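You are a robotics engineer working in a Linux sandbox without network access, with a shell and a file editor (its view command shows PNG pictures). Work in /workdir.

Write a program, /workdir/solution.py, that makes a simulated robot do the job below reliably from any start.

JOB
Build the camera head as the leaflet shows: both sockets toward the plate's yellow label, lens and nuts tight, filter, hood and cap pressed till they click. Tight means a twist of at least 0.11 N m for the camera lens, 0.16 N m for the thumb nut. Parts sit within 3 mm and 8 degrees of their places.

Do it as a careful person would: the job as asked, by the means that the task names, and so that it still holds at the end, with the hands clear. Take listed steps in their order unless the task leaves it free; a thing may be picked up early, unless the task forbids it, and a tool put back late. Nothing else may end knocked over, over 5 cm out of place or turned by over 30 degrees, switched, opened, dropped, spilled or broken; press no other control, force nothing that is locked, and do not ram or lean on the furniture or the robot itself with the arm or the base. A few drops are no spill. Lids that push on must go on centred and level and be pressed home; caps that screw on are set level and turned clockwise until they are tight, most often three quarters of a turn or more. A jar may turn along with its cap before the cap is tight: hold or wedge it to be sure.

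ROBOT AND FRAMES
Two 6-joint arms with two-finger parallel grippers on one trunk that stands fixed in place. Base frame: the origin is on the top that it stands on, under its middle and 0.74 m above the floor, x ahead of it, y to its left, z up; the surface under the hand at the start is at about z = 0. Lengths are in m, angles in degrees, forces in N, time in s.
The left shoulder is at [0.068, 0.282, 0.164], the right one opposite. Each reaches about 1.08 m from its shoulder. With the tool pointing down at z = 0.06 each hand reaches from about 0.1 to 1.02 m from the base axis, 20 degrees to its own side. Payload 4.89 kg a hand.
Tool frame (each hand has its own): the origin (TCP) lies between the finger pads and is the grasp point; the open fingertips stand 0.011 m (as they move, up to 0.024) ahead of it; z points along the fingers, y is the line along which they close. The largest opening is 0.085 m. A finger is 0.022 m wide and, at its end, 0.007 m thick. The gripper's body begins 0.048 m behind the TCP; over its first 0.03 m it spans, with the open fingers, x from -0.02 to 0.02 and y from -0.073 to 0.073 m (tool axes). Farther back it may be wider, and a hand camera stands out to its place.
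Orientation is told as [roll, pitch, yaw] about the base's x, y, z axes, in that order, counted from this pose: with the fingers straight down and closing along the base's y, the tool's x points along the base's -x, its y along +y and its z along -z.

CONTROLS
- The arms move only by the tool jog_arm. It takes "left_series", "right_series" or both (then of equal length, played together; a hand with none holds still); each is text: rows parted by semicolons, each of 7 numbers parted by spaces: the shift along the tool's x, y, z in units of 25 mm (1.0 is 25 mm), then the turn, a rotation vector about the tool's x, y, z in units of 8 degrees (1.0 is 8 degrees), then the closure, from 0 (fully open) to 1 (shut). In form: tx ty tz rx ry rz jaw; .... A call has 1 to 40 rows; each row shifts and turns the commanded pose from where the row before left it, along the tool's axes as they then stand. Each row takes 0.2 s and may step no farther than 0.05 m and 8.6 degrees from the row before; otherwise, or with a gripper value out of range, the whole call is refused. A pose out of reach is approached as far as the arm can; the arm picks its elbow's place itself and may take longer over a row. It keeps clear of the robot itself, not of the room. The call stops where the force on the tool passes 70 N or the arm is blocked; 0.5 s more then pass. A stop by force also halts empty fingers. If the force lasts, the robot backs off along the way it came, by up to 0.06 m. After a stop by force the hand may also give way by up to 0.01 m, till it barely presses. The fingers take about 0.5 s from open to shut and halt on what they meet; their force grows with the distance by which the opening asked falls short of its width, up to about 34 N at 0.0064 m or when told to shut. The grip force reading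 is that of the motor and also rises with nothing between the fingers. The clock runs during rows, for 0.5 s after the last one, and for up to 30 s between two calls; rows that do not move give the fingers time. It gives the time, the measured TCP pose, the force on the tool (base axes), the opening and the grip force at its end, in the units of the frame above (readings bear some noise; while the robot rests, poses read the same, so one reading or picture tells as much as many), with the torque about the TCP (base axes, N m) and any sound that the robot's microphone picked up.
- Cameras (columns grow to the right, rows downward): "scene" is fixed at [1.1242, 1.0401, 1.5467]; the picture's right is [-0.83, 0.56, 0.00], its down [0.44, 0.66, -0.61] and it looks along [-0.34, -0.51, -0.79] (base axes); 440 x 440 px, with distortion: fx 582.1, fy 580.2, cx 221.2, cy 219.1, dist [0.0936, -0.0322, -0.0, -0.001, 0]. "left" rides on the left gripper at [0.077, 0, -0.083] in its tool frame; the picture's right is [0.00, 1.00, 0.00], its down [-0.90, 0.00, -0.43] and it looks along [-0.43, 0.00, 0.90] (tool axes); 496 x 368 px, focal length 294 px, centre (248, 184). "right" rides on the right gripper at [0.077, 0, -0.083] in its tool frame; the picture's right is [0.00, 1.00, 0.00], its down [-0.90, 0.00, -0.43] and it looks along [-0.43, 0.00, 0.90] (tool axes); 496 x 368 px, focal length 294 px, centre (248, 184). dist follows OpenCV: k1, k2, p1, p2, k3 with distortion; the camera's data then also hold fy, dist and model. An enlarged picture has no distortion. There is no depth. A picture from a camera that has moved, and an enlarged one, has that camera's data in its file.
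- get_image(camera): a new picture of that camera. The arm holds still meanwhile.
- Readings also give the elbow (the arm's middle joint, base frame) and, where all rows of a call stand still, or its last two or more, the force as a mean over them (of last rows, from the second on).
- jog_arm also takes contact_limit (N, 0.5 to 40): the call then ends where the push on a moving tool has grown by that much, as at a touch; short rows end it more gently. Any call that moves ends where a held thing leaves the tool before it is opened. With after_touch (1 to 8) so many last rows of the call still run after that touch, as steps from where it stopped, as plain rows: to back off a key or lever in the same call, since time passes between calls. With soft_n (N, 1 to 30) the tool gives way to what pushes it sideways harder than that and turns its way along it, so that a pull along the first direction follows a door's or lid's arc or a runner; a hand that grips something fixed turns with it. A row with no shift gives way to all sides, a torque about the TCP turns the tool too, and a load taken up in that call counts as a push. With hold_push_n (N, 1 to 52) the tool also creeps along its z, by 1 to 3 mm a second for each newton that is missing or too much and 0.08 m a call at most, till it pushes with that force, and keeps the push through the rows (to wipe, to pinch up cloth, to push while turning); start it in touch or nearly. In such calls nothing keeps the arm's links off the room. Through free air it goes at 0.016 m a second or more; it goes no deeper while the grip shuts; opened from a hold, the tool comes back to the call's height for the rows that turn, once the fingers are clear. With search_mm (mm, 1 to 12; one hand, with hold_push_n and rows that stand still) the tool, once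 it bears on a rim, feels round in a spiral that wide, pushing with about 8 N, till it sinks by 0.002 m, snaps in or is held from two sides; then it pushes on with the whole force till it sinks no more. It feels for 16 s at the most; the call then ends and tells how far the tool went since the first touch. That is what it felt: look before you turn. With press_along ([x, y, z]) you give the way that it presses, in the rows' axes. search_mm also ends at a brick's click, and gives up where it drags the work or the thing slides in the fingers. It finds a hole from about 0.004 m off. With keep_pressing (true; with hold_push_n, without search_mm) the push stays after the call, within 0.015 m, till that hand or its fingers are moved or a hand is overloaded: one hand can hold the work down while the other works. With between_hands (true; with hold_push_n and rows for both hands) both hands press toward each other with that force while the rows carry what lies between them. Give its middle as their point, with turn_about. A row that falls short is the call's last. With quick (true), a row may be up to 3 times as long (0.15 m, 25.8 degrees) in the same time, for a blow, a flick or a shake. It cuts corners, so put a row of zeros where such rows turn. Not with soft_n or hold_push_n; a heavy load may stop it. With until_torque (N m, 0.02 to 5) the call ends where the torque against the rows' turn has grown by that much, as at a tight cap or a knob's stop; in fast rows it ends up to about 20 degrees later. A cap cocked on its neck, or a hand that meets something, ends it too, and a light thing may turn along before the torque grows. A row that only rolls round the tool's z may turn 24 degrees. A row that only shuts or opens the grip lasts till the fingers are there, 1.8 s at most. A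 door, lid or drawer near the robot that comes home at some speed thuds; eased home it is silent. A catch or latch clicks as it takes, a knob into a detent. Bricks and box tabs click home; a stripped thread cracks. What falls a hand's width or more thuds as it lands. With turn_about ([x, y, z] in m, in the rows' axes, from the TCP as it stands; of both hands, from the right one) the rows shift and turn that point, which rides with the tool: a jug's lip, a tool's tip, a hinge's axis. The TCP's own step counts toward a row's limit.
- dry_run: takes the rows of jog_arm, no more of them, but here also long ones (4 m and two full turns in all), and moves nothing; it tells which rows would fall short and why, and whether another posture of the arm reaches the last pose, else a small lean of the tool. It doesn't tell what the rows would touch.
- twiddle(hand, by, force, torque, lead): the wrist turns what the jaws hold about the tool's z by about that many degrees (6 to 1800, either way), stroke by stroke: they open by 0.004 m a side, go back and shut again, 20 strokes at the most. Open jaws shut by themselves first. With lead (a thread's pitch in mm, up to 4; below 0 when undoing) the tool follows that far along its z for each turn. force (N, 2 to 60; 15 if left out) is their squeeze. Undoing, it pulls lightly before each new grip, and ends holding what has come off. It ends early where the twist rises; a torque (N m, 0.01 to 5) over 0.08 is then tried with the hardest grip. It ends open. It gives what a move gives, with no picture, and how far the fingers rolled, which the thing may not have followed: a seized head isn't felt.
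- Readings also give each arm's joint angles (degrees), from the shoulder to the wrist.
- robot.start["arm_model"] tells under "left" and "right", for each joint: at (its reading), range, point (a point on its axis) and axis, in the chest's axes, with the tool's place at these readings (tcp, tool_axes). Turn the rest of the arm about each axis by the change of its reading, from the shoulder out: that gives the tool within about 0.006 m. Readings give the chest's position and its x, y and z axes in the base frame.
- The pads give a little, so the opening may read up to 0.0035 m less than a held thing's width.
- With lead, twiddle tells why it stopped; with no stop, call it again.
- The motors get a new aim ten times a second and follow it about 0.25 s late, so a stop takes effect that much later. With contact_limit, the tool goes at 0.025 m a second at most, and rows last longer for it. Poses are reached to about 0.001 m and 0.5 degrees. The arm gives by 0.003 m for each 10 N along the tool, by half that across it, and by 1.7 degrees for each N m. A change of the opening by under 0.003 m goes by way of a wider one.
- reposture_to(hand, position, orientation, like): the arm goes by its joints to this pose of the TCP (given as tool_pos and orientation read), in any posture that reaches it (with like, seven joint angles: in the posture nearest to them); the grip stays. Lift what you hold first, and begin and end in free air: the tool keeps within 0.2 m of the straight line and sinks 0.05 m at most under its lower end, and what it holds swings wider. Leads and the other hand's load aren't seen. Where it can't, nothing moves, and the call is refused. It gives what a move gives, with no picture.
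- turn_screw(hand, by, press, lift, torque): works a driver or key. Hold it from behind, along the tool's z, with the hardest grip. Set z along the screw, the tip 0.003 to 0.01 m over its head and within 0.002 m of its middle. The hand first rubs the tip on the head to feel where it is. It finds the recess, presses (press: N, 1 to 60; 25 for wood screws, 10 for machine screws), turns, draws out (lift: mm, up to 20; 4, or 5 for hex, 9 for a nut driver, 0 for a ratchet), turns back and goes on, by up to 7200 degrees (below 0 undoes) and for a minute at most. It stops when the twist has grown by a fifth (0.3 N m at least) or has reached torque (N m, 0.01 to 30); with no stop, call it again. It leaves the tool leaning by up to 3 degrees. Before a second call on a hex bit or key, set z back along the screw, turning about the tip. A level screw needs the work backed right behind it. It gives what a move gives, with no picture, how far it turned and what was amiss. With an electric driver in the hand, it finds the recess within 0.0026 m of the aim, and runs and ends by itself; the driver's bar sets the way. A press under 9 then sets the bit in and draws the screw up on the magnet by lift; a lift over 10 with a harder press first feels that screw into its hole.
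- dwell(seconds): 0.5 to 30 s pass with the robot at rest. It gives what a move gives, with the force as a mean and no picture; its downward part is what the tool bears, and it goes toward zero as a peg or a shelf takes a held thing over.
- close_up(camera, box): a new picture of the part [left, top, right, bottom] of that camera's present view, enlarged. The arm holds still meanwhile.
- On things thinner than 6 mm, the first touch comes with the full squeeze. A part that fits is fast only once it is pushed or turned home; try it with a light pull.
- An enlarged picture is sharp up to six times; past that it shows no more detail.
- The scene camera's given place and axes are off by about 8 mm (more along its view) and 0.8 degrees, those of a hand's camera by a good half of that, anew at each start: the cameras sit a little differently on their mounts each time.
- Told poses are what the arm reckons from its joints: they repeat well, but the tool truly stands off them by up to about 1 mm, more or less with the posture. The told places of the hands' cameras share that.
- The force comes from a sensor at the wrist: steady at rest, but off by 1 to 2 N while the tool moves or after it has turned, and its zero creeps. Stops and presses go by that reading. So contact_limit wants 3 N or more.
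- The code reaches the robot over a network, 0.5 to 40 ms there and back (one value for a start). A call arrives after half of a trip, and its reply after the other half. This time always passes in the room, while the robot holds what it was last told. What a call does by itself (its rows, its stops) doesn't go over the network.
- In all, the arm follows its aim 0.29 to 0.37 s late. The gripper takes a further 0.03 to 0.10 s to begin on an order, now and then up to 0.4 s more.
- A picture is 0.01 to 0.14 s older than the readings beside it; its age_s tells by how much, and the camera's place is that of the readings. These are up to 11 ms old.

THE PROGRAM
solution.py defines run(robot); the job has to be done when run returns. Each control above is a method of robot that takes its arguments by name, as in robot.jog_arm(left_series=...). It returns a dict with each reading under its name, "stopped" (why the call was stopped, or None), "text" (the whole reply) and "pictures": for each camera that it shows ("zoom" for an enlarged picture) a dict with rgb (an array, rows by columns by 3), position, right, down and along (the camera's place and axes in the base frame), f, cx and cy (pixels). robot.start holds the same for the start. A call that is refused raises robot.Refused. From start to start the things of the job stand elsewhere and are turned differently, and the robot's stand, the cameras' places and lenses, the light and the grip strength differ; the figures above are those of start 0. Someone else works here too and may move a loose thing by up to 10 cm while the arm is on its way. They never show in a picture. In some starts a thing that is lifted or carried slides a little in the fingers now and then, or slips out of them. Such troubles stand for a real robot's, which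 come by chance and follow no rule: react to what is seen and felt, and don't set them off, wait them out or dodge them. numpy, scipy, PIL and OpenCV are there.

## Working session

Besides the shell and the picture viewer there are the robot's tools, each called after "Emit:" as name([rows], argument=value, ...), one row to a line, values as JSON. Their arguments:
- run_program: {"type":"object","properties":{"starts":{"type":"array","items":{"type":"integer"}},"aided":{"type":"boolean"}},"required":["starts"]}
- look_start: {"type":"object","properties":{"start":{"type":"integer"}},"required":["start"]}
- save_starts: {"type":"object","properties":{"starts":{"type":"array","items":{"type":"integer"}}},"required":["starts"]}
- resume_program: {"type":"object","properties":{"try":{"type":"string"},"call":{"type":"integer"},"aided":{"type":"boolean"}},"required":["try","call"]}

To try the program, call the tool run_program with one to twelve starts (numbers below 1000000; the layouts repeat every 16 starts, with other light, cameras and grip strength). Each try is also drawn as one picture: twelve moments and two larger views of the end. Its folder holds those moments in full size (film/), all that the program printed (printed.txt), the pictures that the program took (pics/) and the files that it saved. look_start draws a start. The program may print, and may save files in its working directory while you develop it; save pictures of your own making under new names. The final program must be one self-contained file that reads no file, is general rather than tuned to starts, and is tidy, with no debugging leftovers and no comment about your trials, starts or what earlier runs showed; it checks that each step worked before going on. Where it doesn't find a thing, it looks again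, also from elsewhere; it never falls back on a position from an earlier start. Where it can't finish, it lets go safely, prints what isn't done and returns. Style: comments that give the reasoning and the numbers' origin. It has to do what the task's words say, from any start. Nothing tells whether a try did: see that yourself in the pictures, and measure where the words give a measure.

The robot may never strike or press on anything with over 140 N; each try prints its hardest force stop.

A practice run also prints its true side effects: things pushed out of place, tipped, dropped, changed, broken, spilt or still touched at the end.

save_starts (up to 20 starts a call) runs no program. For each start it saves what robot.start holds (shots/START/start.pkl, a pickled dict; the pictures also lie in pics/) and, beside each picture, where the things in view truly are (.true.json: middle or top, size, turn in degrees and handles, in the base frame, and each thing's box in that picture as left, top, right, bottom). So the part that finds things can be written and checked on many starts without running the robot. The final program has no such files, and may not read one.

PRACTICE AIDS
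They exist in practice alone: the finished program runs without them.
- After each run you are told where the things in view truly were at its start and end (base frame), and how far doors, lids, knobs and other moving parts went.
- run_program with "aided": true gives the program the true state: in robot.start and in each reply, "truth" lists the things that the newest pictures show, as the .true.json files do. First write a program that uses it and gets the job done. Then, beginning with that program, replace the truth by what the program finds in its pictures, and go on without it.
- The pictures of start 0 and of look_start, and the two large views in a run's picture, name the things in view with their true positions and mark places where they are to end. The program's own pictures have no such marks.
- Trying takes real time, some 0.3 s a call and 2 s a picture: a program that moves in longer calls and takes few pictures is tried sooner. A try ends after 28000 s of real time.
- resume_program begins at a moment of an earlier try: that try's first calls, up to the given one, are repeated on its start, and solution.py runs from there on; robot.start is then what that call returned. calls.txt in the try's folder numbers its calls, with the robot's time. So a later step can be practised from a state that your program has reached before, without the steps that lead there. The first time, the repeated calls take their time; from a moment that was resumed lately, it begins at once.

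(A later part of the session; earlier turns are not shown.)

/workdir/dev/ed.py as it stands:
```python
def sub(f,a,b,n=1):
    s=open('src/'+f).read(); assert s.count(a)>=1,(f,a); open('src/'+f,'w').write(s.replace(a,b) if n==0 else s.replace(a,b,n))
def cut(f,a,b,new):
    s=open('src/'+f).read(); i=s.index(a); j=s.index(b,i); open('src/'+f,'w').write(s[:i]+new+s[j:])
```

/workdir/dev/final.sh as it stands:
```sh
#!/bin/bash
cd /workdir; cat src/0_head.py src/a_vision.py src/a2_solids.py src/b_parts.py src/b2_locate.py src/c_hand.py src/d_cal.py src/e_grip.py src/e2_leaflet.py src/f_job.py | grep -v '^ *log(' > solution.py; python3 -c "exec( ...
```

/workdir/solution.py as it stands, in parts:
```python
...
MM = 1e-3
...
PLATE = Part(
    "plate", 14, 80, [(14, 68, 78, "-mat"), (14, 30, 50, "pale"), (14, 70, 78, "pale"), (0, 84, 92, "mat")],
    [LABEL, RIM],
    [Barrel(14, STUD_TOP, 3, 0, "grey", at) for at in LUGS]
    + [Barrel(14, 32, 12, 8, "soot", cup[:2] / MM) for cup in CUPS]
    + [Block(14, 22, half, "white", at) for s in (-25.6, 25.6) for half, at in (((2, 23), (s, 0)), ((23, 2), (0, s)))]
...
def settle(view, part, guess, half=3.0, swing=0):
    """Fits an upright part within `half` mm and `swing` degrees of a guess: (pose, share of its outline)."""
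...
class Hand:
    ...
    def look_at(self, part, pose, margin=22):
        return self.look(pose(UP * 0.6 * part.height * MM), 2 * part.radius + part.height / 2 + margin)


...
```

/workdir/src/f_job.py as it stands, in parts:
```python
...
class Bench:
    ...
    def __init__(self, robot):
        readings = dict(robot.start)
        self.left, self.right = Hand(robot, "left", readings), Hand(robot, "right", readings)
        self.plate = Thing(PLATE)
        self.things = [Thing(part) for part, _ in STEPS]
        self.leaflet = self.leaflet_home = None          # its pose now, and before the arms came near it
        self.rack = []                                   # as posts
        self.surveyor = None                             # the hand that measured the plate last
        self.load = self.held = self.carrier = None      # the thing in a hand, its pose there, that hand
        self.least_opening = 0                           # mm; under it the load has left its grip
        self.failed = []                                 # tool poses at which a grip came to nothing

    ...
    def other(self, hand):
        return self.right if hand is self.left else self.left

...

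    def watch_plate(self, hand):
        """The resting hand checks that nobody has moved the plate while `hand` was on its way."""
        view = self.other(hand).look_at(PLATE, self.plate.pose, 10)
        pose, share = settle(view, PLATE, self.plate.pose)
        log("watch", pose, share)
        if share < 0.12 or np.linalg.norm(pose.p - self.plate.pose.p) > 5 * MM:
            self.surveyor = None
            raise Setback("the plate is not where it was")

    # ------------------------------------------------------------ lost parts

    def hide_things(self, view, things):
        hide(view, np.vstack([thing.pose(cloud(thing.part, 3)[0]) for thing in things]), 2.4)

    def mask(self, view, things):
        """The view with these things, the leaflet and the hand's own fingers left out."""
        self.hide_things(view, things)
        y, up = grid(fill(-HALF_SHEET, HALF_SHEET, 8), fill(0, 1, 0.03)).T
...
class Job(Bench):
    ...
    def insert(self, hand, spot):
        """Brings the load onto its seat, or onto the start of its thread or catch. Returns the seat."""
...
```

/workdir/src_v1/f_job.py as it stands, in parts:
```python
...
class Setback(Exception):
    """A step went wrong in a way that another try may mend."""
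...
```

```bash
cd /workdir && sed -n 268,440p src/f_job.py; grep -n "def settle" -A32 src/*.py
```

```text
            places, more = suspects(self.mask(view, self.known()), part, seen, circles)
            doubtful = sorted(doubtful + more, key=lambda place: np.linalg.norm(place - seen))
            if n == 1 and self.things[0].fitted:      # it may also have come to rest on the head
                top = max(t.pose.p[2] + t.part.height * MM for t in self.things if t.fitted)
                doubtful += [self.plate.pose(at + top * UP) for at in [MIDDLE] + [0.75 * stud for stud in STUDS]]
            if n % 2:
                places, doubtful = places + doubtful, []
            while places:
                place = places.pop(0)
                if all(np.linalg.norm(place - other) > 0.02 for other in tried):
                    tried.append(place)
                    pose, quality = self.examine(part, place)
                    if quality > SURE + 0.05:
                        return pose
                    if quality > SURE - 0.2:      # it may have lain at the pictures' edge
                        places.insert(0, pose(part.middle))
                    best = max(best, (pose, quality), key=lambda found: found[1])
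        if best[0] is None:
            raise Setback(f"the {part.name} is nowhere to be seen")
        return best[0]

    def takes(self, part, pose):
        """The upright grips on a standing part that the arm can get to."""
        hand = self.nearer(pose.p)
        return [goal for grip in grips(part) if hand.reaches(goal := pose @ grip) and self.spares_leaflet(hand, goal)]

    def stand_up(self, thing):
        """Finds a lost thing and handles it until it stands upright where the fingers can take it."""
        part, pose = thing.part, self.find(thing)
        for _ in range(5):
            hand, posts = self.nearer(pose.p), self.posts()
            stand = min((0, part.stand), key=lambda z: abs(pose.p[2] / MM - z))
            standing = upright(pose.p * [1, 1, 0] + stand * MM * UP, pose.yaw)
            if pose.tilt < 5 and np.linalg.norm(standing.p - pose.p) < 3 * MM and any(
                    self.gaps(hand, goal, part.width + GAP, posts).min() > 5 for goal in self.takes(part, standing)):
                thing.pose = standing
                return
            thing.lose(pose(part.middle))
            self.regrip(thing, pose)
            self.view_leaflet()
            pose, quality = self.examine(part, thing.seen)
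            if quality < SURE - 0.1:
                pose = self.find(thing)
        raise Setback(f"the {part.name} will not stand upright")

    def way_in(self, hand, goal, opening, posts):
        """The direction from which the fingers can come to a pose, and the cost of that way; or None."""
        failed = any(np.allclose(goal.R, other.R, atol=0.3) and np.allclose(goal.p, other.p, atol=0.01)
                     for other in self.failed)
        if failed or not hand.reaches(goal, 160) or not self.spares_leaflet(hand, goal, MOST_NUDGE):
            return None
        near = self.gaps(hand, goal, opening, posts)
        solid = posts * [1, 1, 1, 0, 1]       # what overhangs is in the way from above
        for back in (UP, -goal.R[:, 2]) if near.min() > 1 else ():
            coming = goal if back is UP else goal.shifted(0.05 * back)
            gap = np.minimum(near, self.gaps(hand, coming, opening, solid))
            if gap.min() > 1:
                return back, crowding(gap) + self.bother(hand, goal)

    def regrip(self, thing, pose):
        """Takes a thing that lies askew or is hard to get at, and sets it on the open mat, nearer to upright."""
        part, posts, plan = thing.part, self.posts(), (-np.inf,)
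        opening = part.width + GAP + 2
        hands = [hand for hand in (self.left, self.right) if (pose.p[1] - BETWEEN) * hand.sign > -0.08]
        for merit, grip, rest in regrips(part, pose):
            if merit < plan[0]:
                break
            for hand in hands if not in_the_way(part, grip) else ():
                way = self.way_in(hand, pose @ grip, opening, posts)
                if way and merit - way[1] > plan[0] and (room := self.room(hand, part, rest, grip, pose.p)):
                    plan = merit - way[1], hand, grip, way[0], room
        if len(plan) == 1:
            return self.shove(part, pose, hands)
        _, hand, grip, back, room = plan
        goal = pose @ grip
        log("regrip", part.name, plan[0], hand.side, "lean", 180 - goal.tilt, 180 - room.tilt, "tilt", pose.tilt, (room @ grip.inv()).tilt, "room", room.p / MM, "wrist", hand.wrist(goal), hand.wrist(room))
        self.failed.append(goal)
        self.travel(self.use(hand), goal.shifted(0.06 * back), jaw=closure(opening))
        if hand.move(goal, step=0.004, contact_limit=TOUCH):      # at the very end this is the table
            hand.move(hand.pose.shifted(MM * back))
        taken = np.linalg.norm(hand.pose.p - goal.p) < 5 * MM
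        if taken:
            hand.still(2, jaw=SHUT)
            taken = abs(hand.opening - part.width) < 4
        if taken:
            self.take(hand, thing, grip.inv())
            caught = hand.move(goal.shifted(0.06 * back), step=0.006, contact_limit=12)
            self.check_load()
            if not caught:
                self.failed.pop()
                return self.put_down(room)
            hand.move(goal, step=0.004, contact_limit=TOUCH)
            self.let_go()
        hand.still(jaw=closure(opening))
        hand.move(goal.shifted(0.06 * back), step=0.02)
        raise Setback(f"the {part.name} could not be taken up")

    def shove(self, part, pose, hands):
        """Pushes a part that the fingers cannot get round by 40 mm toward the open."""
        posts, points, plan = self.posts(), pose(cloud(part, 3)[0]), (-np.inf,)
        for ahead, start in shoves(part, pose):
            # It may slide along what it touches, but not run into it, nor toward the table's edge.
            way = np.array([self.distances(points + s * MM * ahead, posts).min(0) for s in (0, 8, 20, 40)])
            deeper = np.maximum(0, np.minimum(way[0], 0) - way)
            merit = np.minimum(way[-1], 30).sum() - 10 * deeper.sum()
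            if merit < plan[0] or deeper.max() > 8 or ahead[0] > 0 and pose.p[0] > TABLE_END - 0.08:
                continue
            for hand in hands:
                ways = [self.way_in(hand, start.shifted(s * MM * ahead), 0, posts) for s in (0, 20, 40)]
                if all(ways):
                    plan = max(plan, (merit - ways[0][1], hand, start, ahead, ways[0][0]), key=lambda p: p[0])
        if len(plan) == 1:
            raise Setback(f"the fingers cannot get at the {part.name}")
        _, hand, start, ahead, back = plan
        log("shove", part.name, hand.side, start, ahead)
        self.failed.append(start)
        self.travel(self.use(hand), start.shifted(0.06 * back), jaw=SHUT)
        if not hand.move(start, step=0.004, contact_limit=TOUCH):
            hand.move(start.shifted(0.042 * ahead), step=0.003, contact_limit=TOUCH)
            hand.move(hand.pose.shifted(-0.004 * ahead))
        hand.move(hand.pose.shifted(0.06 * back), step=0.02)

    # ------------------------------------------------------------ carrying

    def take(self, hand, thing, held):
        self.load, self.held, self.carrier = thing, held, hand
        self.least_opening = thing.part.width - 4       # the pads give by up to 3.5 mm

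    def check_load(self):
        thing, hand = self.load, self.carrier
        if thing and hand.opening < self.least_opening:
            hand.still(3)
            # Close to other things the fingers may have shut on one of them, such as the stud under a spacer.
            if hand.opening > 3 and self.gaps(hand, hand.pose, hand.opening, self.posts()).min() > 3:
                self.least_opening = 3
                raise Setback(f"the {thing.part.name} has swung round in the fingers")
            self.let_go()
            raise Setback(f"the {thing.part.name} slipped out of the fingers")

    def let_go(self):
        # Inside the ring light there is room for only 5 mm before the finger meets the filter.
        hand, thing = self.carrier, self.load
        thing.lose((hand.pose @ self.held)(thing.part.middle))
        self.load = self.held = self.carrier = None
        hand.still(jaw=closure(thing.part.width + (4 if thing.part.by_wall else GAP)))

    def rise(self, hand):
        hand.move(hand.pose.shifted(max(0.02, TRAVEL - hand.pose.p[2]) * UP), step=0.02)

    def room(self, hand, part, rest, grip, near):
        """A tool pose that sets a part down as `rest` on bare mat, far from other things and the edge; or None."""
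        posts, view = self.posts(), hand.overview
        spots = grid(span(0.38, 0.58, 0.025), BETWEEN + hand.sign * span(0.1, 0.6, 0.025), [0])
        around = spots[:, None] + [r * heading(a) for r in (0.03, 0.06, 0.09) for a in range(0, 360, 30)]
        uv = view.pixels(around)
        masked = (np.abs(uv - view.centre) < view.centre).all(-1) & ~view.inside(uv)
        bare = np.maximum(view.sample("mat", around), masked)
        free = (np.linalg.norm(spots[:, None, :2] / MM - posts[:, :2], axis=2) - posts[:, 2]).min(1)
        # The leaflet's end may come forward by twice the shift of its middle.
        free = np.minimum(free, leaflet_distance(self.leaflet_home, spots) - 2 * NUDGE) - part.size / 2
        merit = np.minimum(free, 110) - 50 * np.linalg.norm(spots - near, axis=1) - 500 * (1 - bare.mean(1))
        merit -= [12 * self.bother(hand, tool(spot + 0.02 * UP)) for spot in spots]
        centred = Pose(-rest(part.middle) * [1, 1, 0]) @ rest @ grip
        for spot in spots[np.argsort(-merit)][free[np.argsort(-merit)] > 15][:8]:
            poses = [upright(spot, yaw) @ centred for yaw in range(0, 360, 15)]
            poses = [pose for pose in poses if hand.reaches(pose, 150) and self.spares_leaflet(hand, pose)]
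            # With the wrist a quarter turn round, the next grip is in its range from either side.
            for pose in sorted(poses, key=lambda pose: abs(abs(hand.wrist(pose)) - 70) / 20 + self.bother(hand, pose)):
                if self.gaps(hand, pose, part.width + GAP, posts).min() > 10:
                    return pose

    def put_down(self, goal):
        """Sets the load on the mat by touch, with the tool at about this pose."""
src/b_parts.py:143:def settle(view, part, guess, half=3.0, swing=0):
src/b_parts.py-144-    """Fits an upright part within `half` mm and `swing` degrees of a guess: (pose, share of its outline)."""
src/b_parts.py-145-    def centred(pose):
src/b_parts.py-146-        poses = [pose.shifted([x * MM, y * MM, 0]) for x, y in grid(*[span(-half, half, 0.75)] * 2)]
src/b_parts.py-147-        return poses[scan(view, part.outline, poses, 0.5).argmax()]
src/b_parts.py-148-
src/b_parts.py-149-    guess = centred(guess)
src/b_parts.py-150-    if swing:
src/b_parts.py-151-        turned = [guess @ upright(MIDDLE, yaw) for yaw in span(-swing, swing, 1)]
src/b_parts.py-152-        guess = centred(turned[scan(view, part.outline, turned, 0.7).argmax()])
src/b_parts.py-153-    spread = (2, 2, 0.1, 0.05, 0.05, 5 if part.marks else 0.01)
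src/b_parts.py-154-    return fit_pose([view], part.outline, guess, spread, (3, 1.5, 0.7, 0.5) if part.marks else (1, 0.5, 0.4))
src/b_parts.py-155-
src/b_parts.py-156-
src/b_parts.py-157-def socket_sign(view, camera):
src/b_parts.py-158-    """Above 0 if the socket shows on the camera's x side, below 0 if that side is bare, 0 if the housing hides it.
src/b_parts.py-159-
src/b_parts.py-160-    Across the polished socket the light varies by more than its mean, across mat or plate by under half of it.
src/b_parts.py-161-    """
src/b_parts.py-162-    across = grid([31], span(-7, 7, 0.5), [12])
src/b_parts.py-163-    rays = across + (camera.inv()(view.camera.p) / MM - across) * span(0, 0.3, 0.003)[:, None, None]
src/b_parts.py-164-    if max(solid.depth(rays).max() for solid in CAMERA.solids[:2]) > -1:
src/b_parts.py-165-        return 0.0
src/b_parts.py-166-    light = view.sample("light", camera(across * MM))
src/b_parts.py-167-    return np.ptp(light) / max(light.mean(), 0.01) - 0.7
src/b_parts.py-168-
src/b_parts.py-169-
src/b_parts.py-170-def sight(view, part, near, half, yaw=None):
src/b_parts.py-171-    """The best fit of a part that stands near a point: (pose, quality from 0 to 1)."""
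src/b_parts.py-172-    best = None, 0.0
src/b_parts.py-173-    for score, place in search(view, part.zones, near, half, max(0.5, part.radius / 40) * MM)[:2]:
src/b_parts.py-174-        turned = yaw if yaw is not None else search_yaw(view, part.marks, place, part.period) if part.marks else 0
src/b_parts.py-175-        pose, share = settle(view, part, upright(place, turned))
```

```bash
cd /workdir && cat > /tmp/e.py <<'EOF'
import sys; sys.path.insert(0,'dev')
from ed import *
cut('f_job.py','    def watch_plate(self, hand):','    # ------------------------------------------------------------ lost parts','''    def watch_plate(self, hand):
        """The resting hand checks that nobody has moved the plate while `hand` was on its way.

        From 0.7 m off it errs by up to 6 mm, and the other arm may block its view. An alarm has the
        plate measured from close by, so a second alarm right after that is not believed.
        """
        view = self.other(hand).look_at(PLATE, self.plate.pose, 10)
        pose, share = settle(view, PLATE, self.plate.pose, half=7)
        log("watch", pose, share, np.linalg.norm(pose.p - self.plate.pose.p) / MM)
        self.alarmed = not self.alarmed and (share < 0.12 or np.linalg.norm(pose.p - self.plate.pose.p) > 10 * MM)
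        if self.alarmed:
            self.surveyor = None
            raise Setback("the plate is not where it was")

''')
sub('f_job.py','''        self.load = self.held = self.carrier = None      # the thing in a hand''','''        self.alarmed = False                             # whether the last glance from afar missed the plate
        self.load = self.held = self.carrier = None      # the thing in a hand''')
EOF
python3 /tmp/e.py && dev/final.sh && awk 'length>120' solution.py | wc -l && cp solution.py dev/final_d.py && grep -n "alarmed" solution.py && python3 -m pyflakes solution.py 2>&1 | head
```

```text
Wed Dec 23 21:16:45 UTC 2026
0
1232:        self.alarmed = False                             # whether the last glance from afar missed the plate
1409:        self.alarmed = not self.alarmed and (share < 0.12 or np.linalg.norm(pose.p - self.plate.pose.p) > 10 * MM)
1410:        if self.alarmed:
python3.13: No module named pyflakes
```

Emit:
run_program(starts=[624,640,641,642,643,644,645,646,647,648,649,650])

```text
start 624: the program ran to its end; ended at 1124 s after 388 calls; force stops 0; side effects: none; picture: runs/050_start624/film.png
truly, at the start (base frame, m): head plate middle [0.511, 0.132, 0.065], turned 91.0 degrees; inspection camera middle [0.42, -0.025, 0.024], turned 128.0 degrees; line laser middle [0.624, 0.244, 0.023], turned 63.0 degrees; line laser middle [0.562, 0.301, 0.023], turned 67.0 degrees; spacer tube middle [0.4, -0.225, 0.05], turned 90.0 degrees; spacer tube middle [0.4, -0.17, 0.05], turned 90.0 degrees; spacer tube middle [0.4, -0.115, 0.05], turned 90.0 degrees; ring light middle [0.42, 0.299, 0.009], turned 94.0 degrees; diffuser ring middle [0.388, 0.503, 0.005], turned 79.0 degrees; camera lens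 middle [0.512, -0.047, 0.023], turned 58.0 degrees; lens filter middle [0.483, -0.242, 0.008], turned 69.0 degrees; lens hood middle [0.551, -0.174, 0.016], turned 107.0 degrees; lens cap middle [0.635, -0.024, 0.006], turned 68.0 degrees; thumb nut middle [0.642, 0.349, 0.007], turned 65.0 degrees; thumb nut middle [0.504, 0.46, 0.007], turned 110.0 degrees; thumb nut middle [0.578, 0.416, 0.007], turned 79.0 degrees
truly, at the end (base frame, m): head plate middle [0.51, 0.132, 0.065], turned 88.0 degrees; inspection camera middle [0.516, 0.132, 0.038], turned 88.0 degrees; line laser middle [0.476, 0.078, 0.037], turned -159.0 degrees; line laser middle [0.479, 0.188, 0.037], turned 75.0 degrees; spacer tube middle [0.447, 0.134, 0.055], turned 168.0 degrees; spacer tube middle [0.539, 0.076, 0.055], turned 108.0 degrees; spacer tube middle [0.543, 0.185, 0.055], turned 109.0 degrees; ring light middle [0.51, 0.132, 0.106], turned 88.0 degrees; diffuser ring middle [0.514, 0.123, 0.119], turned -152.0 degrees; camera lens middle [0.509, 0.132, 0.081], turned 180.0 degrees; lens filter middle [0.509, 0.132, 0.106], turned 101.0 degrees; lens hood middle [0.509, 0.132, 0.126], turned 135.0 degrees; lens cap middle [0.509, 0.132, 0.141], turned 106.0 degrees; thumb nut middle [0.54, 0.077, 0.131], turned -10.0 degrees; thumb nut middle [0.447, 0.134, 0.131], turned 22.0 degrees; thumb nut middle [0.543, 0.186, 0.131], turned 1.0 degrees
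Step 3: the filter did not come between the fingers.
The camera head is built.

start 640: the program ran to its end; ended at 1083 s after 369 calls; force stops 0; side effects: none; picture: runs/050_start640/film.png
truly, at the start (base frame, m): head plate middle [0.511, 0.132, 0.065], turned 91.0 degrees; inspection camera middle [0.42, -0.025, 0.024], turned 128.0 degrees; line laser middle [0.624, 0.244, 0.023], turned 63.0 degrees; line laser middle [0.562, 0.302, 0.023], turned 67.0 degrees; spacer tube middle [0.4, -0.225, 0.05], turned 90.0 degrees; spacer tube middle [0.4, -0.17, 0.05], turned 90.0 degrees; spacer tube middle [0.4, -0.115, 0.05], turned 90.0 degrees; ring light middle [0.42, 0.299, 0.009], turned 94.0 degrees; diffuser ring middle [0.388, 0.503, 0.005], turned 79.0 degrees; camera lens middle [0.512, -0.047, 0.023], turned 58.0 degrees; lens filter middle [0.484, -0.242, 0.008], turned 69.0 degrees; lens hood middle [0.551, -0.173, 0.016], turned 107.0 degrees; lens cap middle [0.635, -0.024, 0.006], turned 68.0 degrees; thumb nut middle [0.641, 0.349, 0.007], turned 65.0 degrees; thumb nut middle [0.504, 0.46, 0.007], turned 110.0 degrees; thumb nut middle [0.578, 0.416, 0.007], turned 79.0 degrees
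truly, at the end (base frame, m): head plate middle [0.51, 0.131, 0.065], turned 85.0 degrees; inspection camera middle [0.517, 0.131, 0.038], turned 85.0 degrees; line laser middle [0.474, 0.079, 0.037], turned 18.0 degrees; line laser middle [0.483, 0.188, 0.037], turned -98.0 degrees; spacer tube middle [0.447, 0.136, 0.055], turned 166.0 degrees; spacer tube middle [0.537, 0.074, 0.055], turned 105.0 degrees; spacer tube middle [0.545, 0.183, 0.055], turned 105.0 degrees; ring light middle [0.51, 0.131, 0.106], turned 85.0 degrees; diffuser ring middle [0.514, 0.122, 0.119], turned -155.0 degrees; camera lens middle [0.51, 0.131, 0.081], turned 177.0 degrees; lens filter middle [0.51, 0.131, 0.106], turned 103.0 degrees; lens hood middle [0.51, 0.131, 0.126], turned 132.0 degrees; lens cap middle [0.51, 0.131, 0.141], turned 50.0 degrees; thumb nut middle [0.545, 0.183, 0.131], turned 3.0 degrees; thumb nut middle [0.537, 0.075, 0.131], turned 21.0 degrees; thumb nut middle [0.447, 0.136, 0.131], turned -5.0 degrees
The camera head is built.

start 641: the program ran to its end; ended at 1292 s after 427 calls; force stops 0; side effects: none; picture: runs/050_start641/film.png
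truly, at the start (base frame, m): head plate middle [0.504, 0.11, 0.065], turned 92.0 degrees; inspection camera middle [0.594, -0.012, 0.024], turned 90.0 degrees; line laser middle [0.635, 0.127, 0.023], turned 55.0 degrees; line laser middle [0.584, 0.285, 0.023], turned 95.0 degrees; spacer tube middle [0.4, -0.225, 0.05], turned 90.0 degrees; spacer tube middle [0.4, -0.17, 0.05], turned 90.0 degrees; spacer tube middle [0.4, -0.115, 0.05], turned 90.0 degrees; ring light middle [0.423, 0.318, 0.009], turned 92.0 degrees; diffuser ring middle [0.447, 0.487, 0.005], turned 86.0 degrees; camera lens middle [0.522, -0.061, 0.023], turned 65.0 degrees; lens filter middle [0.536, -0.218, 0.008], turned 81.0 degrees; lens hood middle [0.66, -0.086, 0.016], turned 87.0 degrees; lens cap middle [0.54, -0.132, 0.006], turned 91.0 degrees; thumb nut middle [0.539, 0.234, 0.007], turned 69.0 degrees; thumb nut middle [0.621, 0.326, 0.007], turned 60.0 degrees; thumb nut middle [0.62, 0.4, 0.007], turned 91.0 degrees
truly, at the end (base frame, m): head plate middle [0.504, 0.11, 0.065], turned 86.0 degrees; inspection camera middle [0.511, 0.109, 0.038], turned 87.0 degrees; line laser middle [0.476, 0.166, 0.037], turned 81.0 degrees; line laser middle [0.47, 0.057, 0.037], turned 42.0 degrees; spacer tube middle [0.441, 0.114, 0.055], turned 167.0 degrees; spacer tube middle [0.532, 0.053, 0.055], turned 106.0 degrees; spacer tube middle [0.539, 0.163, 0.055], turned 107.0 degrees; ring light middle [0.505, 0.11, 0.106], turned 86.0 degrees; diffuser ring middle [0.495, 0.11, 0.119], turned 86.0 degrees; camera lens middle [0.504, 0.11, 0.081], turned -177.0 degrees; lens filter middle [0.504, 0.11, 0.106], turned 112.0 degrees; lens hood middle [0.504, 0.11, 0.126], turned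 108.0 degrees; lens cap middle [0.504, 0.109, 0.141], turned 77.0 degrees; thumb nut middle [0.532, 0.053, 0.131], turned -19.0 degrees; thumb nut middle [0.441, 0.114, 0.131], turned -21.0 degrees; thumb nut middle [0.539, 0.162, 0.131], turned 15.0 degrees
Step 1: the camera slipped out of the fingers.
Step 12: the nut is not on its seat.
The camera head is built.

start 642: the program ran to its end; ended at 1023 s after 366 calls; force stops 0; side effects: none; picture: runs/050_start642/film.png
truly, at the start (base frame, m): head plate middle [0.45, 0.118, 0.065], turned 81.0 degrees; inspection camera middle [0.624, -0.006, 0.024], turned 105.0 degrees; line laser middle [0.592, 0.223, 0.023], turned 103.0 degrees; line laser middle [0.605, 0.182, 0.023], turned 95.0 degrees; spacer tube middle [0.4, -0.225, 0.05], turned 90.0 degrees; spacer tube middle [0.4, -0.17, 0.05], turned 90.0 degrees; spacer tube middle [0.4, -0.115, 0.05], turned 90.0 degrees; ring light middle [0.439, 0.318, 0.009], turned 92.0 degrees; diffuser ring middle [0.364, 0.49, 0.005], turned 114.0 degrees; camera lens middle [0.503, -0.07, 0.023], turned 121.0 degrees; lens filter middle [0.479, -0.276, 0.008], turned 102.0 degrees; lens hood middle [0.577, -0.185, 0.016], turned 77.0 degrees; lens cap middle [0.577, -0.084, 0.006], turned 89.0 degrees; thumb nut middle [0.657, 0.366, 0.007], turned 100.0 degrees; thumb nut middle [0.548, 0.39, 0.007], turned 110.0 degrees; thumb nut middle [0.534, 0.521, 0.007], turned 80.0 degrees
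truly, at the end (base frame, m): head plate middle [0.448, 0.119, 0.065], turned 78.0 degrees; inspection camera middle [0.454, 0.118, 0.038], turned 79.0 degrees; line laser middle [0.427, 0.179, 0.037], turned 122.0 degrees; line laser middle [0.406, 0.072, 0.037], turned -126.0 degrees; spacer tube middle [0.386, 0.131, 0.055], turned 169.0 degrees; spacer tube middle [0.467, 0.059, 0.055], turned 108.0 degrees; spacer tube middle [0.49, 0.166, 0.055], turned 108.0 degrees; ring light middle [0.448, 0.118, 0.106], turned 78.0 degrees; diffuser ring middle [0.451, 0.11, 0.119], turned -162.0 degrees; camera lens middle [0.448, 0.119, 0.081], turned -106.0 degrees; lens filter middle [0.448, 0.119, 0.106], turned 145.0 degrees; lens hood middle [0.448, 0.119, 0.126], turned 110.0 degrees; lens cap middle [0.447, 0.119, 0.141], turned 77.0 degrees; thumb nut middle [0.489, 0.166, 0.131], turned 29.0 degrees; thumb nut middle [0.386, 0.132, 0.131], turned 37.0 degrees; thumb nut middle [0.467, 0.059, 0.131], turned -19.0 degrees
The camera head is built.

start 643: the program ran to its end; ended at 1097 s after 385 calls; force stops 0; side effects: none; picture: runs/050_start643/film.png
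truly, at the start (base frame, m): head plate middle [0.49, 0.109, 0.065], turned 114.0 degrees; inspection camera middle [0.465, -0.054, 0.024], turned 98.0 degrees; line laser middle [0.634, 0.258, 0.023], turned 88.0 degrees; line laser middle [0.652, 0.218, 0.023], turned 54.0 degrees; spacer tube middle [0.4, -0.225, 0.05], turned 90.0 degrees; spacer tube middle [0.4, -0.17, 0.05], turned 90.0 degrees; spacer tube middle [0.4, -0.115, 0.05], turned 90.0 degrees; ring light middle [0.471, 0.307, 0.009], turned 80.0 degrees; diffuser ring middle [0.473, 0.509, 0.005], turned 87.0 degrees; camera lens middle [0.508, -0.14, 0.023], turned 74.0 degrees; lens filter middle [0.527, -0.268, 0.008], turned 106.0 degrees; lens hood middle [0.597, -0.205, 0.016], turned 117.0 degrees; lens cap middle [0.557, -0.058, 0.006], turned 68.0 degrees; thumb nut middle [0.656, 0.362, 0.007], turned 104.0 degrees; thumb nut middle [0.594, 0.373, 0.007], turned 76.0 degrees; thumb nut middle [0.603, 0.514, 0.007], turned 68.0 degrees
truly, at the end (base frame, m): head plate middle [0.49, 0.11, 0.065], turned 113.0 degrees; inspection camera middle [0.496, 0.113, 0.038], turned 113.0 degrees; line laser middle [0.44, 0.148, 0.037], turned 102.0 degrees; line laser middle [0.483, 0.047, 0.037], turned 17.0 degrees; spacer tube middle [0.432, 0.085, 0.055], turned 75.0 degrees; spacer tube middle [0.54, 0.072, 0.055], turned 108.0 degrees; spacer tube middle [0.497, 0.172, 0.055], turned 107.0 degrees; ring light middle [0.49, 0.11, 0.106], turned 113.0 degrees; diffuser ring middle [0.491, 0.12, 0.119], turned -7.0 degrees; camera lens middle [0.49, 0.11, 0.081], turned 137.0 degrees; lens filter middle [0.49, 0.11, 0.106], turned 142.0 degrees; lens hood middle [0.49, 0.11, 0.126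], turned 150.0 degrees; lens cap middle [0.49, 0.11, 0.141], turned 111.0 degrees; thumb nut middle [0.432, 0.085, 0.131], turned -9.0 degrees; thumb nut middle [0.54, 0.072, 0.131], turned -35.0 degrees; thumb nut middle [0.497, 0.172, 0.131], turned -37.0 degrees
Step 2: the lens slipped out of the fingers.
The camera head is built.

start 644: the program ran to its end; ended at 1044 s after 363 calls; force stops 0; side effects: none; picture: runs/050_start644/film.png
truly, at the start (base frame, m): head plate middle [0.463, 0.116, 0.065], turned 105.0 degrees; inspection camera middle [0.484, -0.034, 0.024], turned 97.0 degrees; line laser middle [0.615, 0.219, 0.023], turned 84.0 degrees; line laser middle [0.63, 0.279, 0.023], turned 121.0 degrees; spacer tube middle [0.4, -0.225, 0.05], turned 90.0 degrees; spacer tube middle [0.4, -0.17, 0.05], turned 90.0 degrees; spacer tube middle [0.4, -0.115, 0.05], turned 90.0 degrees; ring light middle [0.445, 0.317, 0.009], turned 91.0 degrees; diffuser ring middle [0.452, 0.5, 0.005], turned 126.0 degrees; camera lens middle [0.462, -0.148, 0.023], turned 88.0 degrees; lens filter middle [0.523, -0.228, 0.008], turned 106.0 degrees; lens hood middle [0.632, -0.186, 0.016], turned 92.0 degrees; lens cap middle [0.585, -0.075, 0.006], turned 94.0 degrees; thumb nut middle [0.552, 0.356, 0.007], turned 96.0 degrees; thumb nut middle [0.644, 0.409, 0.007], turned 105.0 degrees; thumb nut middle [0.621, 0.353, 0.007], turned 91.0 degrees
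truly, at the end (base frame, m): head plate middle [0.462, 0.116, 0.065], turned 103.0 degrees; inspection camera middle [0.469, 0.118, 0.038], turned 103.0 degrees; line laser middle [0.444, 0.056, 0.037], turned 37.0 degrees; line laser middle [0.42, 0.162, 0.037], turned 134.0 degrees; spacer tube middle [0.506, 0.071, 0.055], turned 113.0 degrees; spacer tube middle [0.401, 0.102, 0.055], turned 164.0 degrees; spacer tube middle [0.481, 0.177, 0.055], turned 108.0 degrees; ring light middle [0.464, 0.116, 0.106], turned 103.0 degrees; diffuser ring middle [0.453, 0.114, 0.119], turned 103.0 degrees; camera lens middle [0.463, 0.117, 0.081], turned -87.0 degrees; lens filter middle [0.463, 0.117, 0.106], turned 138.0 degrees; lens hood middle [0.463, 0.117, 0.126], turned 125.0 degrees; lens cap middle [0.462, 0.117, 0.141], turned 147.0 degrees; thumb nut middle [0.506, 0.071, 0.131], turned -5.0 degrees; thumb nut middle [0.401, 0.102, 0.131], turned 11.0 degrees; thumb nut middle [0.481, 0.177, 0.131], turned 1.0 degrees
The camera head is built.

start 645: the program ran to its end; ended at 1099 s after 391 calls; force stops 0; side effects: none; picture: runs/050_start645/film.png
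truly, at the start (base frame, m): head plate middle [0.49, 0.08, 0.065], turned 103.0 degrees; inspection camera middle [0.498, -0.097, 0.024], turned 101.0 degrees; line laser middle [0.618, 0.172, 0.023], turned 84.0 degrees; line laser middle [0.619, 0.209, 0.023], turned 123.0 degrees; spacer tube middle [0.4, -0.225, 0.05], turned 90.0 degrees; spacer tube middle [0.4, -0.17, 0.05], turned 90.0 degrees; spacer tube middle [0.4, -0.115, 0.05], turned 90.0 degrees; ring light middle [0.422, 0.266, 0.009], turned 95.0 degrees; diffuser ring middle [0.356, 0.488, 0.005], turned 56.0 degrees; camera lens middle [0.49, -0.161, 0.023], turned 83.0 degrees; lens filter middle [0.495, -0.233, 0.008], turned 57.0 degrees; lens hood middle [0.63, -0.187, 0.016], turned 93.0 degrees; lens cap middle [0.633, -0.034, 0.006], turned 80.0 degrees; thumb nut middle [0.598, 0.316, 0.007], turned 59.0 degrees; thumb nut middle [0.523, 0.463, 0.007], turned 100.0 degrees; thumb nut middle [0.648, 0.396, 0.007], turned 77.0 degrees
truly, at the end (base frame, m): head plate middle [0.489, 0.08, 0.065], turned 96.0 degrees; inspection camera middle [0.496, 0.081, 0.038], turned 96.0 degrees; line laser middle [0.463, 0.022, 0.037], turned 39.0 degrees; line laser middle [0.452, 0.131, 0.037], turned 139.0 degrees; spacer tube middle [0.426, 0.074, 0.055], turned 165.0 degrees; spacer tube middle [0.526, 0.029, 0.055], turned 107.0 degrees; spacer tube middle [0.515, 0.138, 0.055], turned 106.0 degrees; ring light middle [0.49, 0.08, 0.106], turned 96.0 degrees; diffuser ring middle [0.493, 0.088, 0.119], turned -24.0 degrees; camera lens middle [0.489, 0.08, 0.081], turned -176.0 degrees; lens filter middle [0.489, 0.08, 0.106], turned 86.0 degrees; lens hood middle [0.489, 0.08, 0.126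], turned 119.0 degrees; lens cap middle [0.488, 0.08, 0.141], turned 66.0 degrees; thumb nut middle [0.426, 0.074, 0.131], turned -38.0 degrees; thumb nut middle [0.514, 0.138, 0.131], turned 126.0 degrees; thumb nut middle [0.526, 0.029, 0.131], turned -153.0 degrees
The camera head is built.

start 646: the program ran to its end; ended at 1386 s after 470 calls; force stops 0; side effects: none; picture: runs/050_start646/film.png
truly, at the start (base frame, m): head plate middle [0.53, 0.095, 0.065], turned 72.0 degrees; inspection camera middle [0.463, -0.064, 0.024], turned 130.0 degrees; line laser middle [0.582, 0.233, 0.023], turned 87.0 degrees; line laser middle [0.496, 0.375, 0.023], turned 123.0 degrees; spacer tube middle [0.4, -0.225, 0.05], turned 90.0 degrees; spacer tube middle [0.4, -0.17, 0.05], turned 90.0 degrees; spacer tube middle [0.4, -0.115, 0.05], turned 90.0 degrees; ring light middle [0.417, 0.279, 0.009], turned 92.0 degrees; diffuser ring middle [0.482, 0.504, 0.005], turned 92.0 degrees; camera lens middle [0.525, -0.184, 0.023], turned 76.0 degrees; lens filter middle [0.563, -0.277, 0.008], turned 54.0 degrees; lens hood middle [0.643, -0.219, 0.016], turned 72.0 degrees; lens cap middle [0.593, -0.087, 0.006], turned 98.0 degrees; thumb nut middle [0.645, 0.332, 0.007], turned 83.0 degrees; thumb nut middle [0.6, 0.425, 0.007], turned 117.0 degrees; thumb nut middle [0.547, 0.335, 0.007], turned 106.0 degrees
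truly, at the end (base frame, m): head plate middle [0.528, 0.096, 0.065], turned 70.0 degrees; inspection camera middle [0.535, 0.093, 0.038], turned 70.0 degrees; line laser middle [0.517, 0.158, 0.037], turned 97.0 degrees; line laser middle [0.48, 0.055, 0.037], turned -117.0 degrees; spacer tube middle [0.469, 0.117, 0.055], turned 160.0 degrees; spacer tube middle [0.539, 0.034, 0.055], turned 105.0 degrees; spacer tube middle [0.576, 0.136, 0.055], turned 100.0 degrees; ring light middle [0.528, 0.096, 0.106], turned 70.0 degrees; diffuser ring middle [0.519, 0.099, 0.119], turned 70.0 degrees; camera lens middle [0.528, 0.095, 0.081], turned -138.0 degrees; lens filter middle [0.528, 0.095, 0.106], turned 89.0 degrees; lens hood middle [0.528, 0.095, 0.126], turned 102.0 degrees; lens cap middle [0.528, 0.095, 0.141], turned 138.0 degrees; thumb nut middle [0.469, 0.117, 0.131], turned -74.0 degrees; thumb nut middle [0.539, 0.034, 0.131], turned -74.0 degrees; thumb nut middle [0.576, 0.136, 0.131], turned 52.0 degrees
The camera head is built.

start 647: the program ran to its end; ended at 1409 s after 482 calls; force stops 0; side effects: none; picture: runs/050_start647/film.png
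truly, at the start (base frame, m): head plate middle [0.517, 0.081, 0.065], turned 87.0 degrees; inspection camera middle [0.509, -0.057, 0.024], turned 96.0 degrees; line laser middle [0.631, 0.21, 0.023], turned 119.0 degrees; line laser middle [0.598, 0.258, 0.023], turned 78.0 degrees; spacer tube middle [0.4, -0.225, 0.05], turned 90.0 degrees; spacer tube middle [0.4, -0.17, 0.05], turned 90.0 degrees; spacer tube middle [0.4, -0.115, 0.05], turned 90.0 degrees; ring light middle [0.489, 0.252, 0.009], turned 88.0 degrees; diffuser ring middle [0.451, 0.464, 0.005], turned 65.0 degrees; camera lens middle [0.469, -0.17, 0.023], turned 83.0 degrees; lens filter middle [0.488, -0.281, 0.008], turned 69.0 degrees; lens hood middle [0.562, -0.189, 0.016], turned 86.0 degrees; lens cap middle [0.598, -0.066, 0.006], turned 88.0 degrees; thumb nut middle [0.649, 0.308, 0.007], turned 78.0 degrees; thumb nut middle [0.653, 0.422, 0.007], turned 110.0 degrees; thumb nut middle [0.608, 0.507, 0.007], turned 100.0 degrees
truly, at the end (base frame, m): head plate middle [0.516, 0.081, 0.065], turned 78.0 degrees; inspection camera middle [0.523, 0.08, 0.038], turned 78.0 degrees; line laser middle [0.474, 0.035, 0.037], turned -103.0 degrees; line laser middle [0.497, 0.142, 0.037], turned 86.0 degrees; spacer tube middle [0.455, 0.095, 0.055], turned 158.0 degrees; spacer tube middle [0.535, 0.021, 0.055], turned 103.0 degrees; spacer tube middle [0.559, 0.127, 0.055], turned 103.0 degrees; ring light middle [0.518, 0.081, 0.106], turned 78.0 degrees; diffuser ring middle [0.507, 0.084, 0.119], turned 78.0 degrees; camera lens middle [0.516, 0.081, 0.081], turned 120.0 degrees; lens filter middle [0.516, 0.081, 0.106], turned 105.0 degrees; lens hood middle [0.516, 0.081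, 0.126], turned 104.0 degrees; lens cap middle [0.516, 0.081, 0.141], turned 125.0 degrees; thumb nut middle [0.455, 0.095, 0.131], turned 15.0 degrees; thumb nut middle [0.536, 0.021, 0.131], turned -79.0 degrees; thumb nut middle [0.559, 0.128, 0.131], turned 24.0 degrees
Step 1: the camera is not where it was.
Step 1: the camera slipped out of the fingers.
Step 2: the lens slipped out of the fingers.
Step 13: the nut slipped out of the fingers.
The camera head is built.

start 648: the program ran to its end; ended at 1556 s after 557 calls; force stops 0; side effects: none; picture: runs/050_start648/film.png
truly, at the start (base frame, m): head plate middle [0.482, 0.078, 0.065], turned 87.0 degrees; inspection camera middle [0.636, 0.05, 0.024], turned 120.0 degrees; line laser middle [0.67, 0.185, 0.023], turned 84.0 degrees; line laser middle [0.606, 0.195, 0.023], turned 59.0 degrees; spacer tube middle [0.4, -0.225, 0.05], turned 90.0 degrees; spacer tube middle [0.4, -0.17, 0.05], turned 90.0 degrees; spacer tube middle [0.4, -0.115, 0.05], turned 90.0 degrees; ring light middle [0.482, 0.286, 0.009], turned 79.0 degrees; diffuser ring middle [0.381, 0.47, 0.005], turned 82.0 degrees; camera lens middle [0.515, -0.097, 0.023], turned 122.0 degrees; lens filter middle [0.536, -0.278, 0.008], turned 76.0 degrees; lens hood middle [0.582, -0.19, 0.016], turned 113.0 degrees; lens cap middle [0.617, -0.097, 0.006], turned 63.0 degrees; thumb nut middle [0.51, 0.423, 0.007], turned 77.0 degrees; thumb nut middle [0.65, 0.339, 0.007], turned 105.0 degrees; thumb nut middle [0.625, 0.407, 0.007], turned 115.0 degrees
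truly, at the end (base frame, m): head plate middle [0.481, 0.079, 0.065], turned 85.0 degrees; inspection camera middle [0.488, 0.079, 0.038], turned 85.0 degrees; line laser middle [0.445, 0.028, 0.037], turned 39.0 degrees; line laser middle [0.454, 0.137, 0.037], turned 74.0 degrees; spacer tube middle [0.419, 0.085, 0.055], turned 152.0 degrees; spacer tube middle [0.509, 0.023, 0.055], turned 105.0 degrees; spacer tube middle [0.517, 0.132, 0.055], turned 106.0 degrees; ring light middle [0.483, 0.079, 0.106], turned 86.0 degrees; diffuser ring middle [0.472, 0.08, 0.119], turned 85.0 degrees; camera lens middle [0.481, 0.08, 0.081], turned -105.0 degrees; lens filter middle [0.481, 0.08, 0.106], turned 110.0 degrees; lens hood middle [0.481, 0.08, 0.126], turned 138.0 degrees; lens cap middle [0.482, 0.079, 0.141], turned 108.0 degrees; thumb nut middle [0.508, 0.023, 0.131], turned -72.0 degrees; thumb nut middle [0.418, 0.084, 0.131], turned -104.0 degrees; thumb nut middle [0.517, 0.131, 0.131], turned 36.0 degrees
Step 1: the camera slipped out of the fingers.
Step 12: the nut did not come between the fingers.
Step 13: the nut slipped out of the fingers.
Step 13: the nut slipped out of the fingers.
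Step 13: the nut slipped out of the fingers.
The camera head is built.

start 649: the program ran to its end; ended at 1366 s after 498 calls; force stops 0; side effects: none; picture: runs/050_start649/film.png
truly, at the start (base frame, m): head plate middle [0.463, 0.076, 0.065], turned 100.0 degrees; inspection camera middle [0.473, -0.081, 0.024], turned 122.0 degrees; line laser middle [0.582, 0.209, 0.023], turned 87.0 degrees; line laser middle [0.636, 0.234, 0.023], turned 75.0 degrees; spacer tube middle [0.4, -0.225, 0.05], turned 90.0 degrees; spacer tube middle [0.4, -0.17, 0.05], turned 90.0 degrees; spacer tube middle [0.4, -0.115, 0.05], turned 90.0 degrees; ring light middle [0.465, 0.288, 0.009], turned 107.0 degrees; diffuser ring middle [0.47, 0.498, 0.005], turned 101.0 degrees; camera lens middle [0.455, -0.189, 0.023], turned 82.0 degrees; lens filter middle [0.538, -0.27, 0.008], turned 93.0 degrees; lens hood middle [0.646, -0.225, 0.016], turned 117.0 degrees; lens cap middle [0.577, -0.124, 0.006], turned 101.0 degrees; thumb nut middle [0.625, 0.284, 0.007], turned 98.0 degrees; thumb nut middle [0.612, 0.43, 0.007], turned 110.0 degrees; thumb nut middle [0.654, 0.477, 0.007], turned 90.0 degrees
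truly, at the end (base frame, m): head plate middle [0.462, 0.076, 0.065], turned 99.0 degrees; inspection camera middle [0.469, 0.077, 0.038], turned 99.0 degrees; line laser middle [0.423, 0.125, 0.037], turned 106.0 degrees; line laser middle [0.439, 0.017, 0.037], turned 25.0 degrees; spacer tube middle [0.501, 0.027, 0.055], turned 113.0 degrees; spacer tube middle [0.4, 0.067, 0.055], turned -87.0 degrees; spacer tube middle [0.485, 0.135, 0.055], turned -14.0 degrees; ring light middle [0.463, 0.077, 0.106], turned 99.0 degrees; diffuser ring middle [0.453, 0.075, 0.119], turned 99.0 degrees; camera lens middle [0.462, 0.076, 0.081], turned -97.0 degrees; lens filter middle [0.462, 0.076, 0.106], turned 123.0 degrees; lens hood middle [0.462, 0.076, 0.126], turned 150.0 degrees; lens cap middle [0.462, 0.076, 0.141], turned 90.0 degrees; thumb nut middle [0.4, 0.066, 0.131], turned 3.0 degrees; thumb nut middle [0.485, 0.135, 0.131], turned 106.0 degrees; thumb nut middle [0.502, 0.027, 0.131], turned -20.0 degrees
Step 6: the spacer slipped out of the fingers.
Step 7: the spacer slipped out of the fingers.
Step 10: the diffuser slipped out of the fingers.
Step 11: the nut slipped out of the fingers.
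The camera head is built.

start 650: the program ran to its end; ended at 1067 s after 376 calls; force stops 0; side effects: none; picture: runs/050_start650/film.png
truly, at the start (base frame, m): head plate middle [0.509, 0.093, 0.065], turned 74.0 degrees; inspection camera middle [0.5, -0.074, 0.024], turned 95.0 degrees; line laser middle [0.662, 0.196, 0.023], turned 88.0 degrees; line laser middle [0.617, 0.297, 0.023], turned 100.0 degrees; spacer tube middle [0.4, -0.225, 0.05], turned 90.0 degrees; spacer tube middle [0.4, -0.17, 0.05], turned 90.0 degrees; spacer tube middle [0.4, -0.115, 0.05], turned 90.0 degrees; ring light middle [0.489, 0.298, 0.009], turned 87.0 degrees; diffuser ring middle [0.504, 0.503, 0.005], turned 83.0 degrees; camera lens middle [0.488, -0.135, 0.023], turned 84.0 degrees; lens filter middle [0.448, -0.283, 0.008], turned 65.0 degrees; lens hood middle [0.551, -0.174, 0.016], turned 99.0 degrees; lens cap middle [0.629, -0.103, 0.006], turned 117.0 degrees; thumb nut middle [0.549, 0.397, 0.007], turned 67.0 degrees; thumb nut middle [0.652, 0.429, 0.007], turned 114.0 degrees; thumb nut middle [0.626, 0.505, 0.007], turned 102.0 degrees
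truly, at the end (base frame, m): head plate middle [0.508, 0.094, 0.065], turned 70.0 degrees; inspection camera middle [0.515, 0.092, 0.038], turned 70.0 degrees; line laser middle [0.459, 0.053, 0.037], turned -132.0 degrees; line laser middle [0.496, 0.157, 0.037], turned 110.0 degrees; spacer tube middle [0.449, 0.115, 0.055], turned 160.0 degrees; spacer tube middle [0.519, 0.033, 0.055], turned 105.0 degrees; spacer tube middle [0.556, 0.135, 0.055], turned 105.0 degrees; ring light middle [0.509, 0.094, 0.106], turned 70.0 degrees; diffuser ring middle [0.499, 0.098, 0.119], turned 70.0 degrees; camera lens middle [0.508, 0.094, 0.081], turned -129.0 degrees; lens filter middle [0.508, 0.094, 0.106], turned 99.0 degrees; lens hood middle [0.508, 0.094, 0.126], turned 124.0 degrees; lens cap middle [0.508, 0.095, 0.141], turned 108.0 degrees; thumb nut middle [0.556, 0.135, 0.131], turned -6.0 degrees; thumb nut middle [0.519, 0.032, 0.131], turned 32.0 degrees; thumb nut middle [0.448, 0.116, 0.131], turned 22.0 degrees
The camera head is built.
```

```bash
cd /workdir && cmp solution.py dev/final_d.py && ls runs/050_start641 runs/050_start641/film | head -50 && cat dev/seq.py dev/mont.py && grep -n "twiddle" runs/050_start641/calls.txt | cut -c1-260
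```

```text
runs/050_start641:
calls.txt
film
film.png
pics
printed.txt
solution.py

runs/050_start641/film:
00_0s.png
01_29s.png
02_59s.png
03_93s.png
04_121s.png
05_184s.png
06_272s.png
07_431s.png
08_547s.png
09_713s.png
10_1038s.png
11_1292s.png
import glob,os,sys
run=sys.argv[1];a,b=int(sys.argv[2]),int(sys.argv[3])
pics=sorted(f for f in glob.glob(run+'/pics/*.png') if not os.path.basename(f).startswith('000'))
pics.sort(key=lambda f:int(os.path.basename(f).split('_')[0]))
calls=[l.split() for l in open(run+'/calls.txt')]
idx=[int(c[0]) for c in calls if c[-1] in('close_up','get_image')]
P=dict(zip(idx,pics))
print(' '.join(f"{c[0]}@{float(c[1]):.0f}:"+(os.path.basename(P[int(c[0])])[:5] if int(c[0]) in P else c[-1][:1]) for c in calls[a:b]))
import sys,glob
from PIL import Image, ImageDraw
cols=int(sys.argv[1]); sc=float(sys.argv[2])
fs=sys.argv[3:]
ims=[Image.open(f).convert('RGB') for f in fs]
ims=[i.resize((int(i.width*sc),int(i.height*sc)),Image.LANCZOS) for i in ims]
w=max(i.width for i in ims);h=max(i.height for i in ims)
W=Image.new('RGB',(w*cols,h*((len(ims)+cols-1)//cols)))
d=ImageDraw.Draw(W)
for k,i in enumerate(ims):
    W.paste(i,((k%cols)*w,(k//cols)*h)); d.text(((k%cols)*w+3,(k//cols)*h+3),fs[k].split('/')[-1][:-4],fill=(255,255,0))
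W.save('/workdir/dev/m.png')
146:146 431.0 s twiddle
147:147 466.2 s twiddle
325:325 802.3 s twiddle
326:326 872.8 s twiddle
348:348 968.2 s twiddle
349:349 1038.1 s twiddle
362:362 1068.4 s twiddle
384:384 1162.1 s twiddle
385:385 1231.7 s twiddle
```

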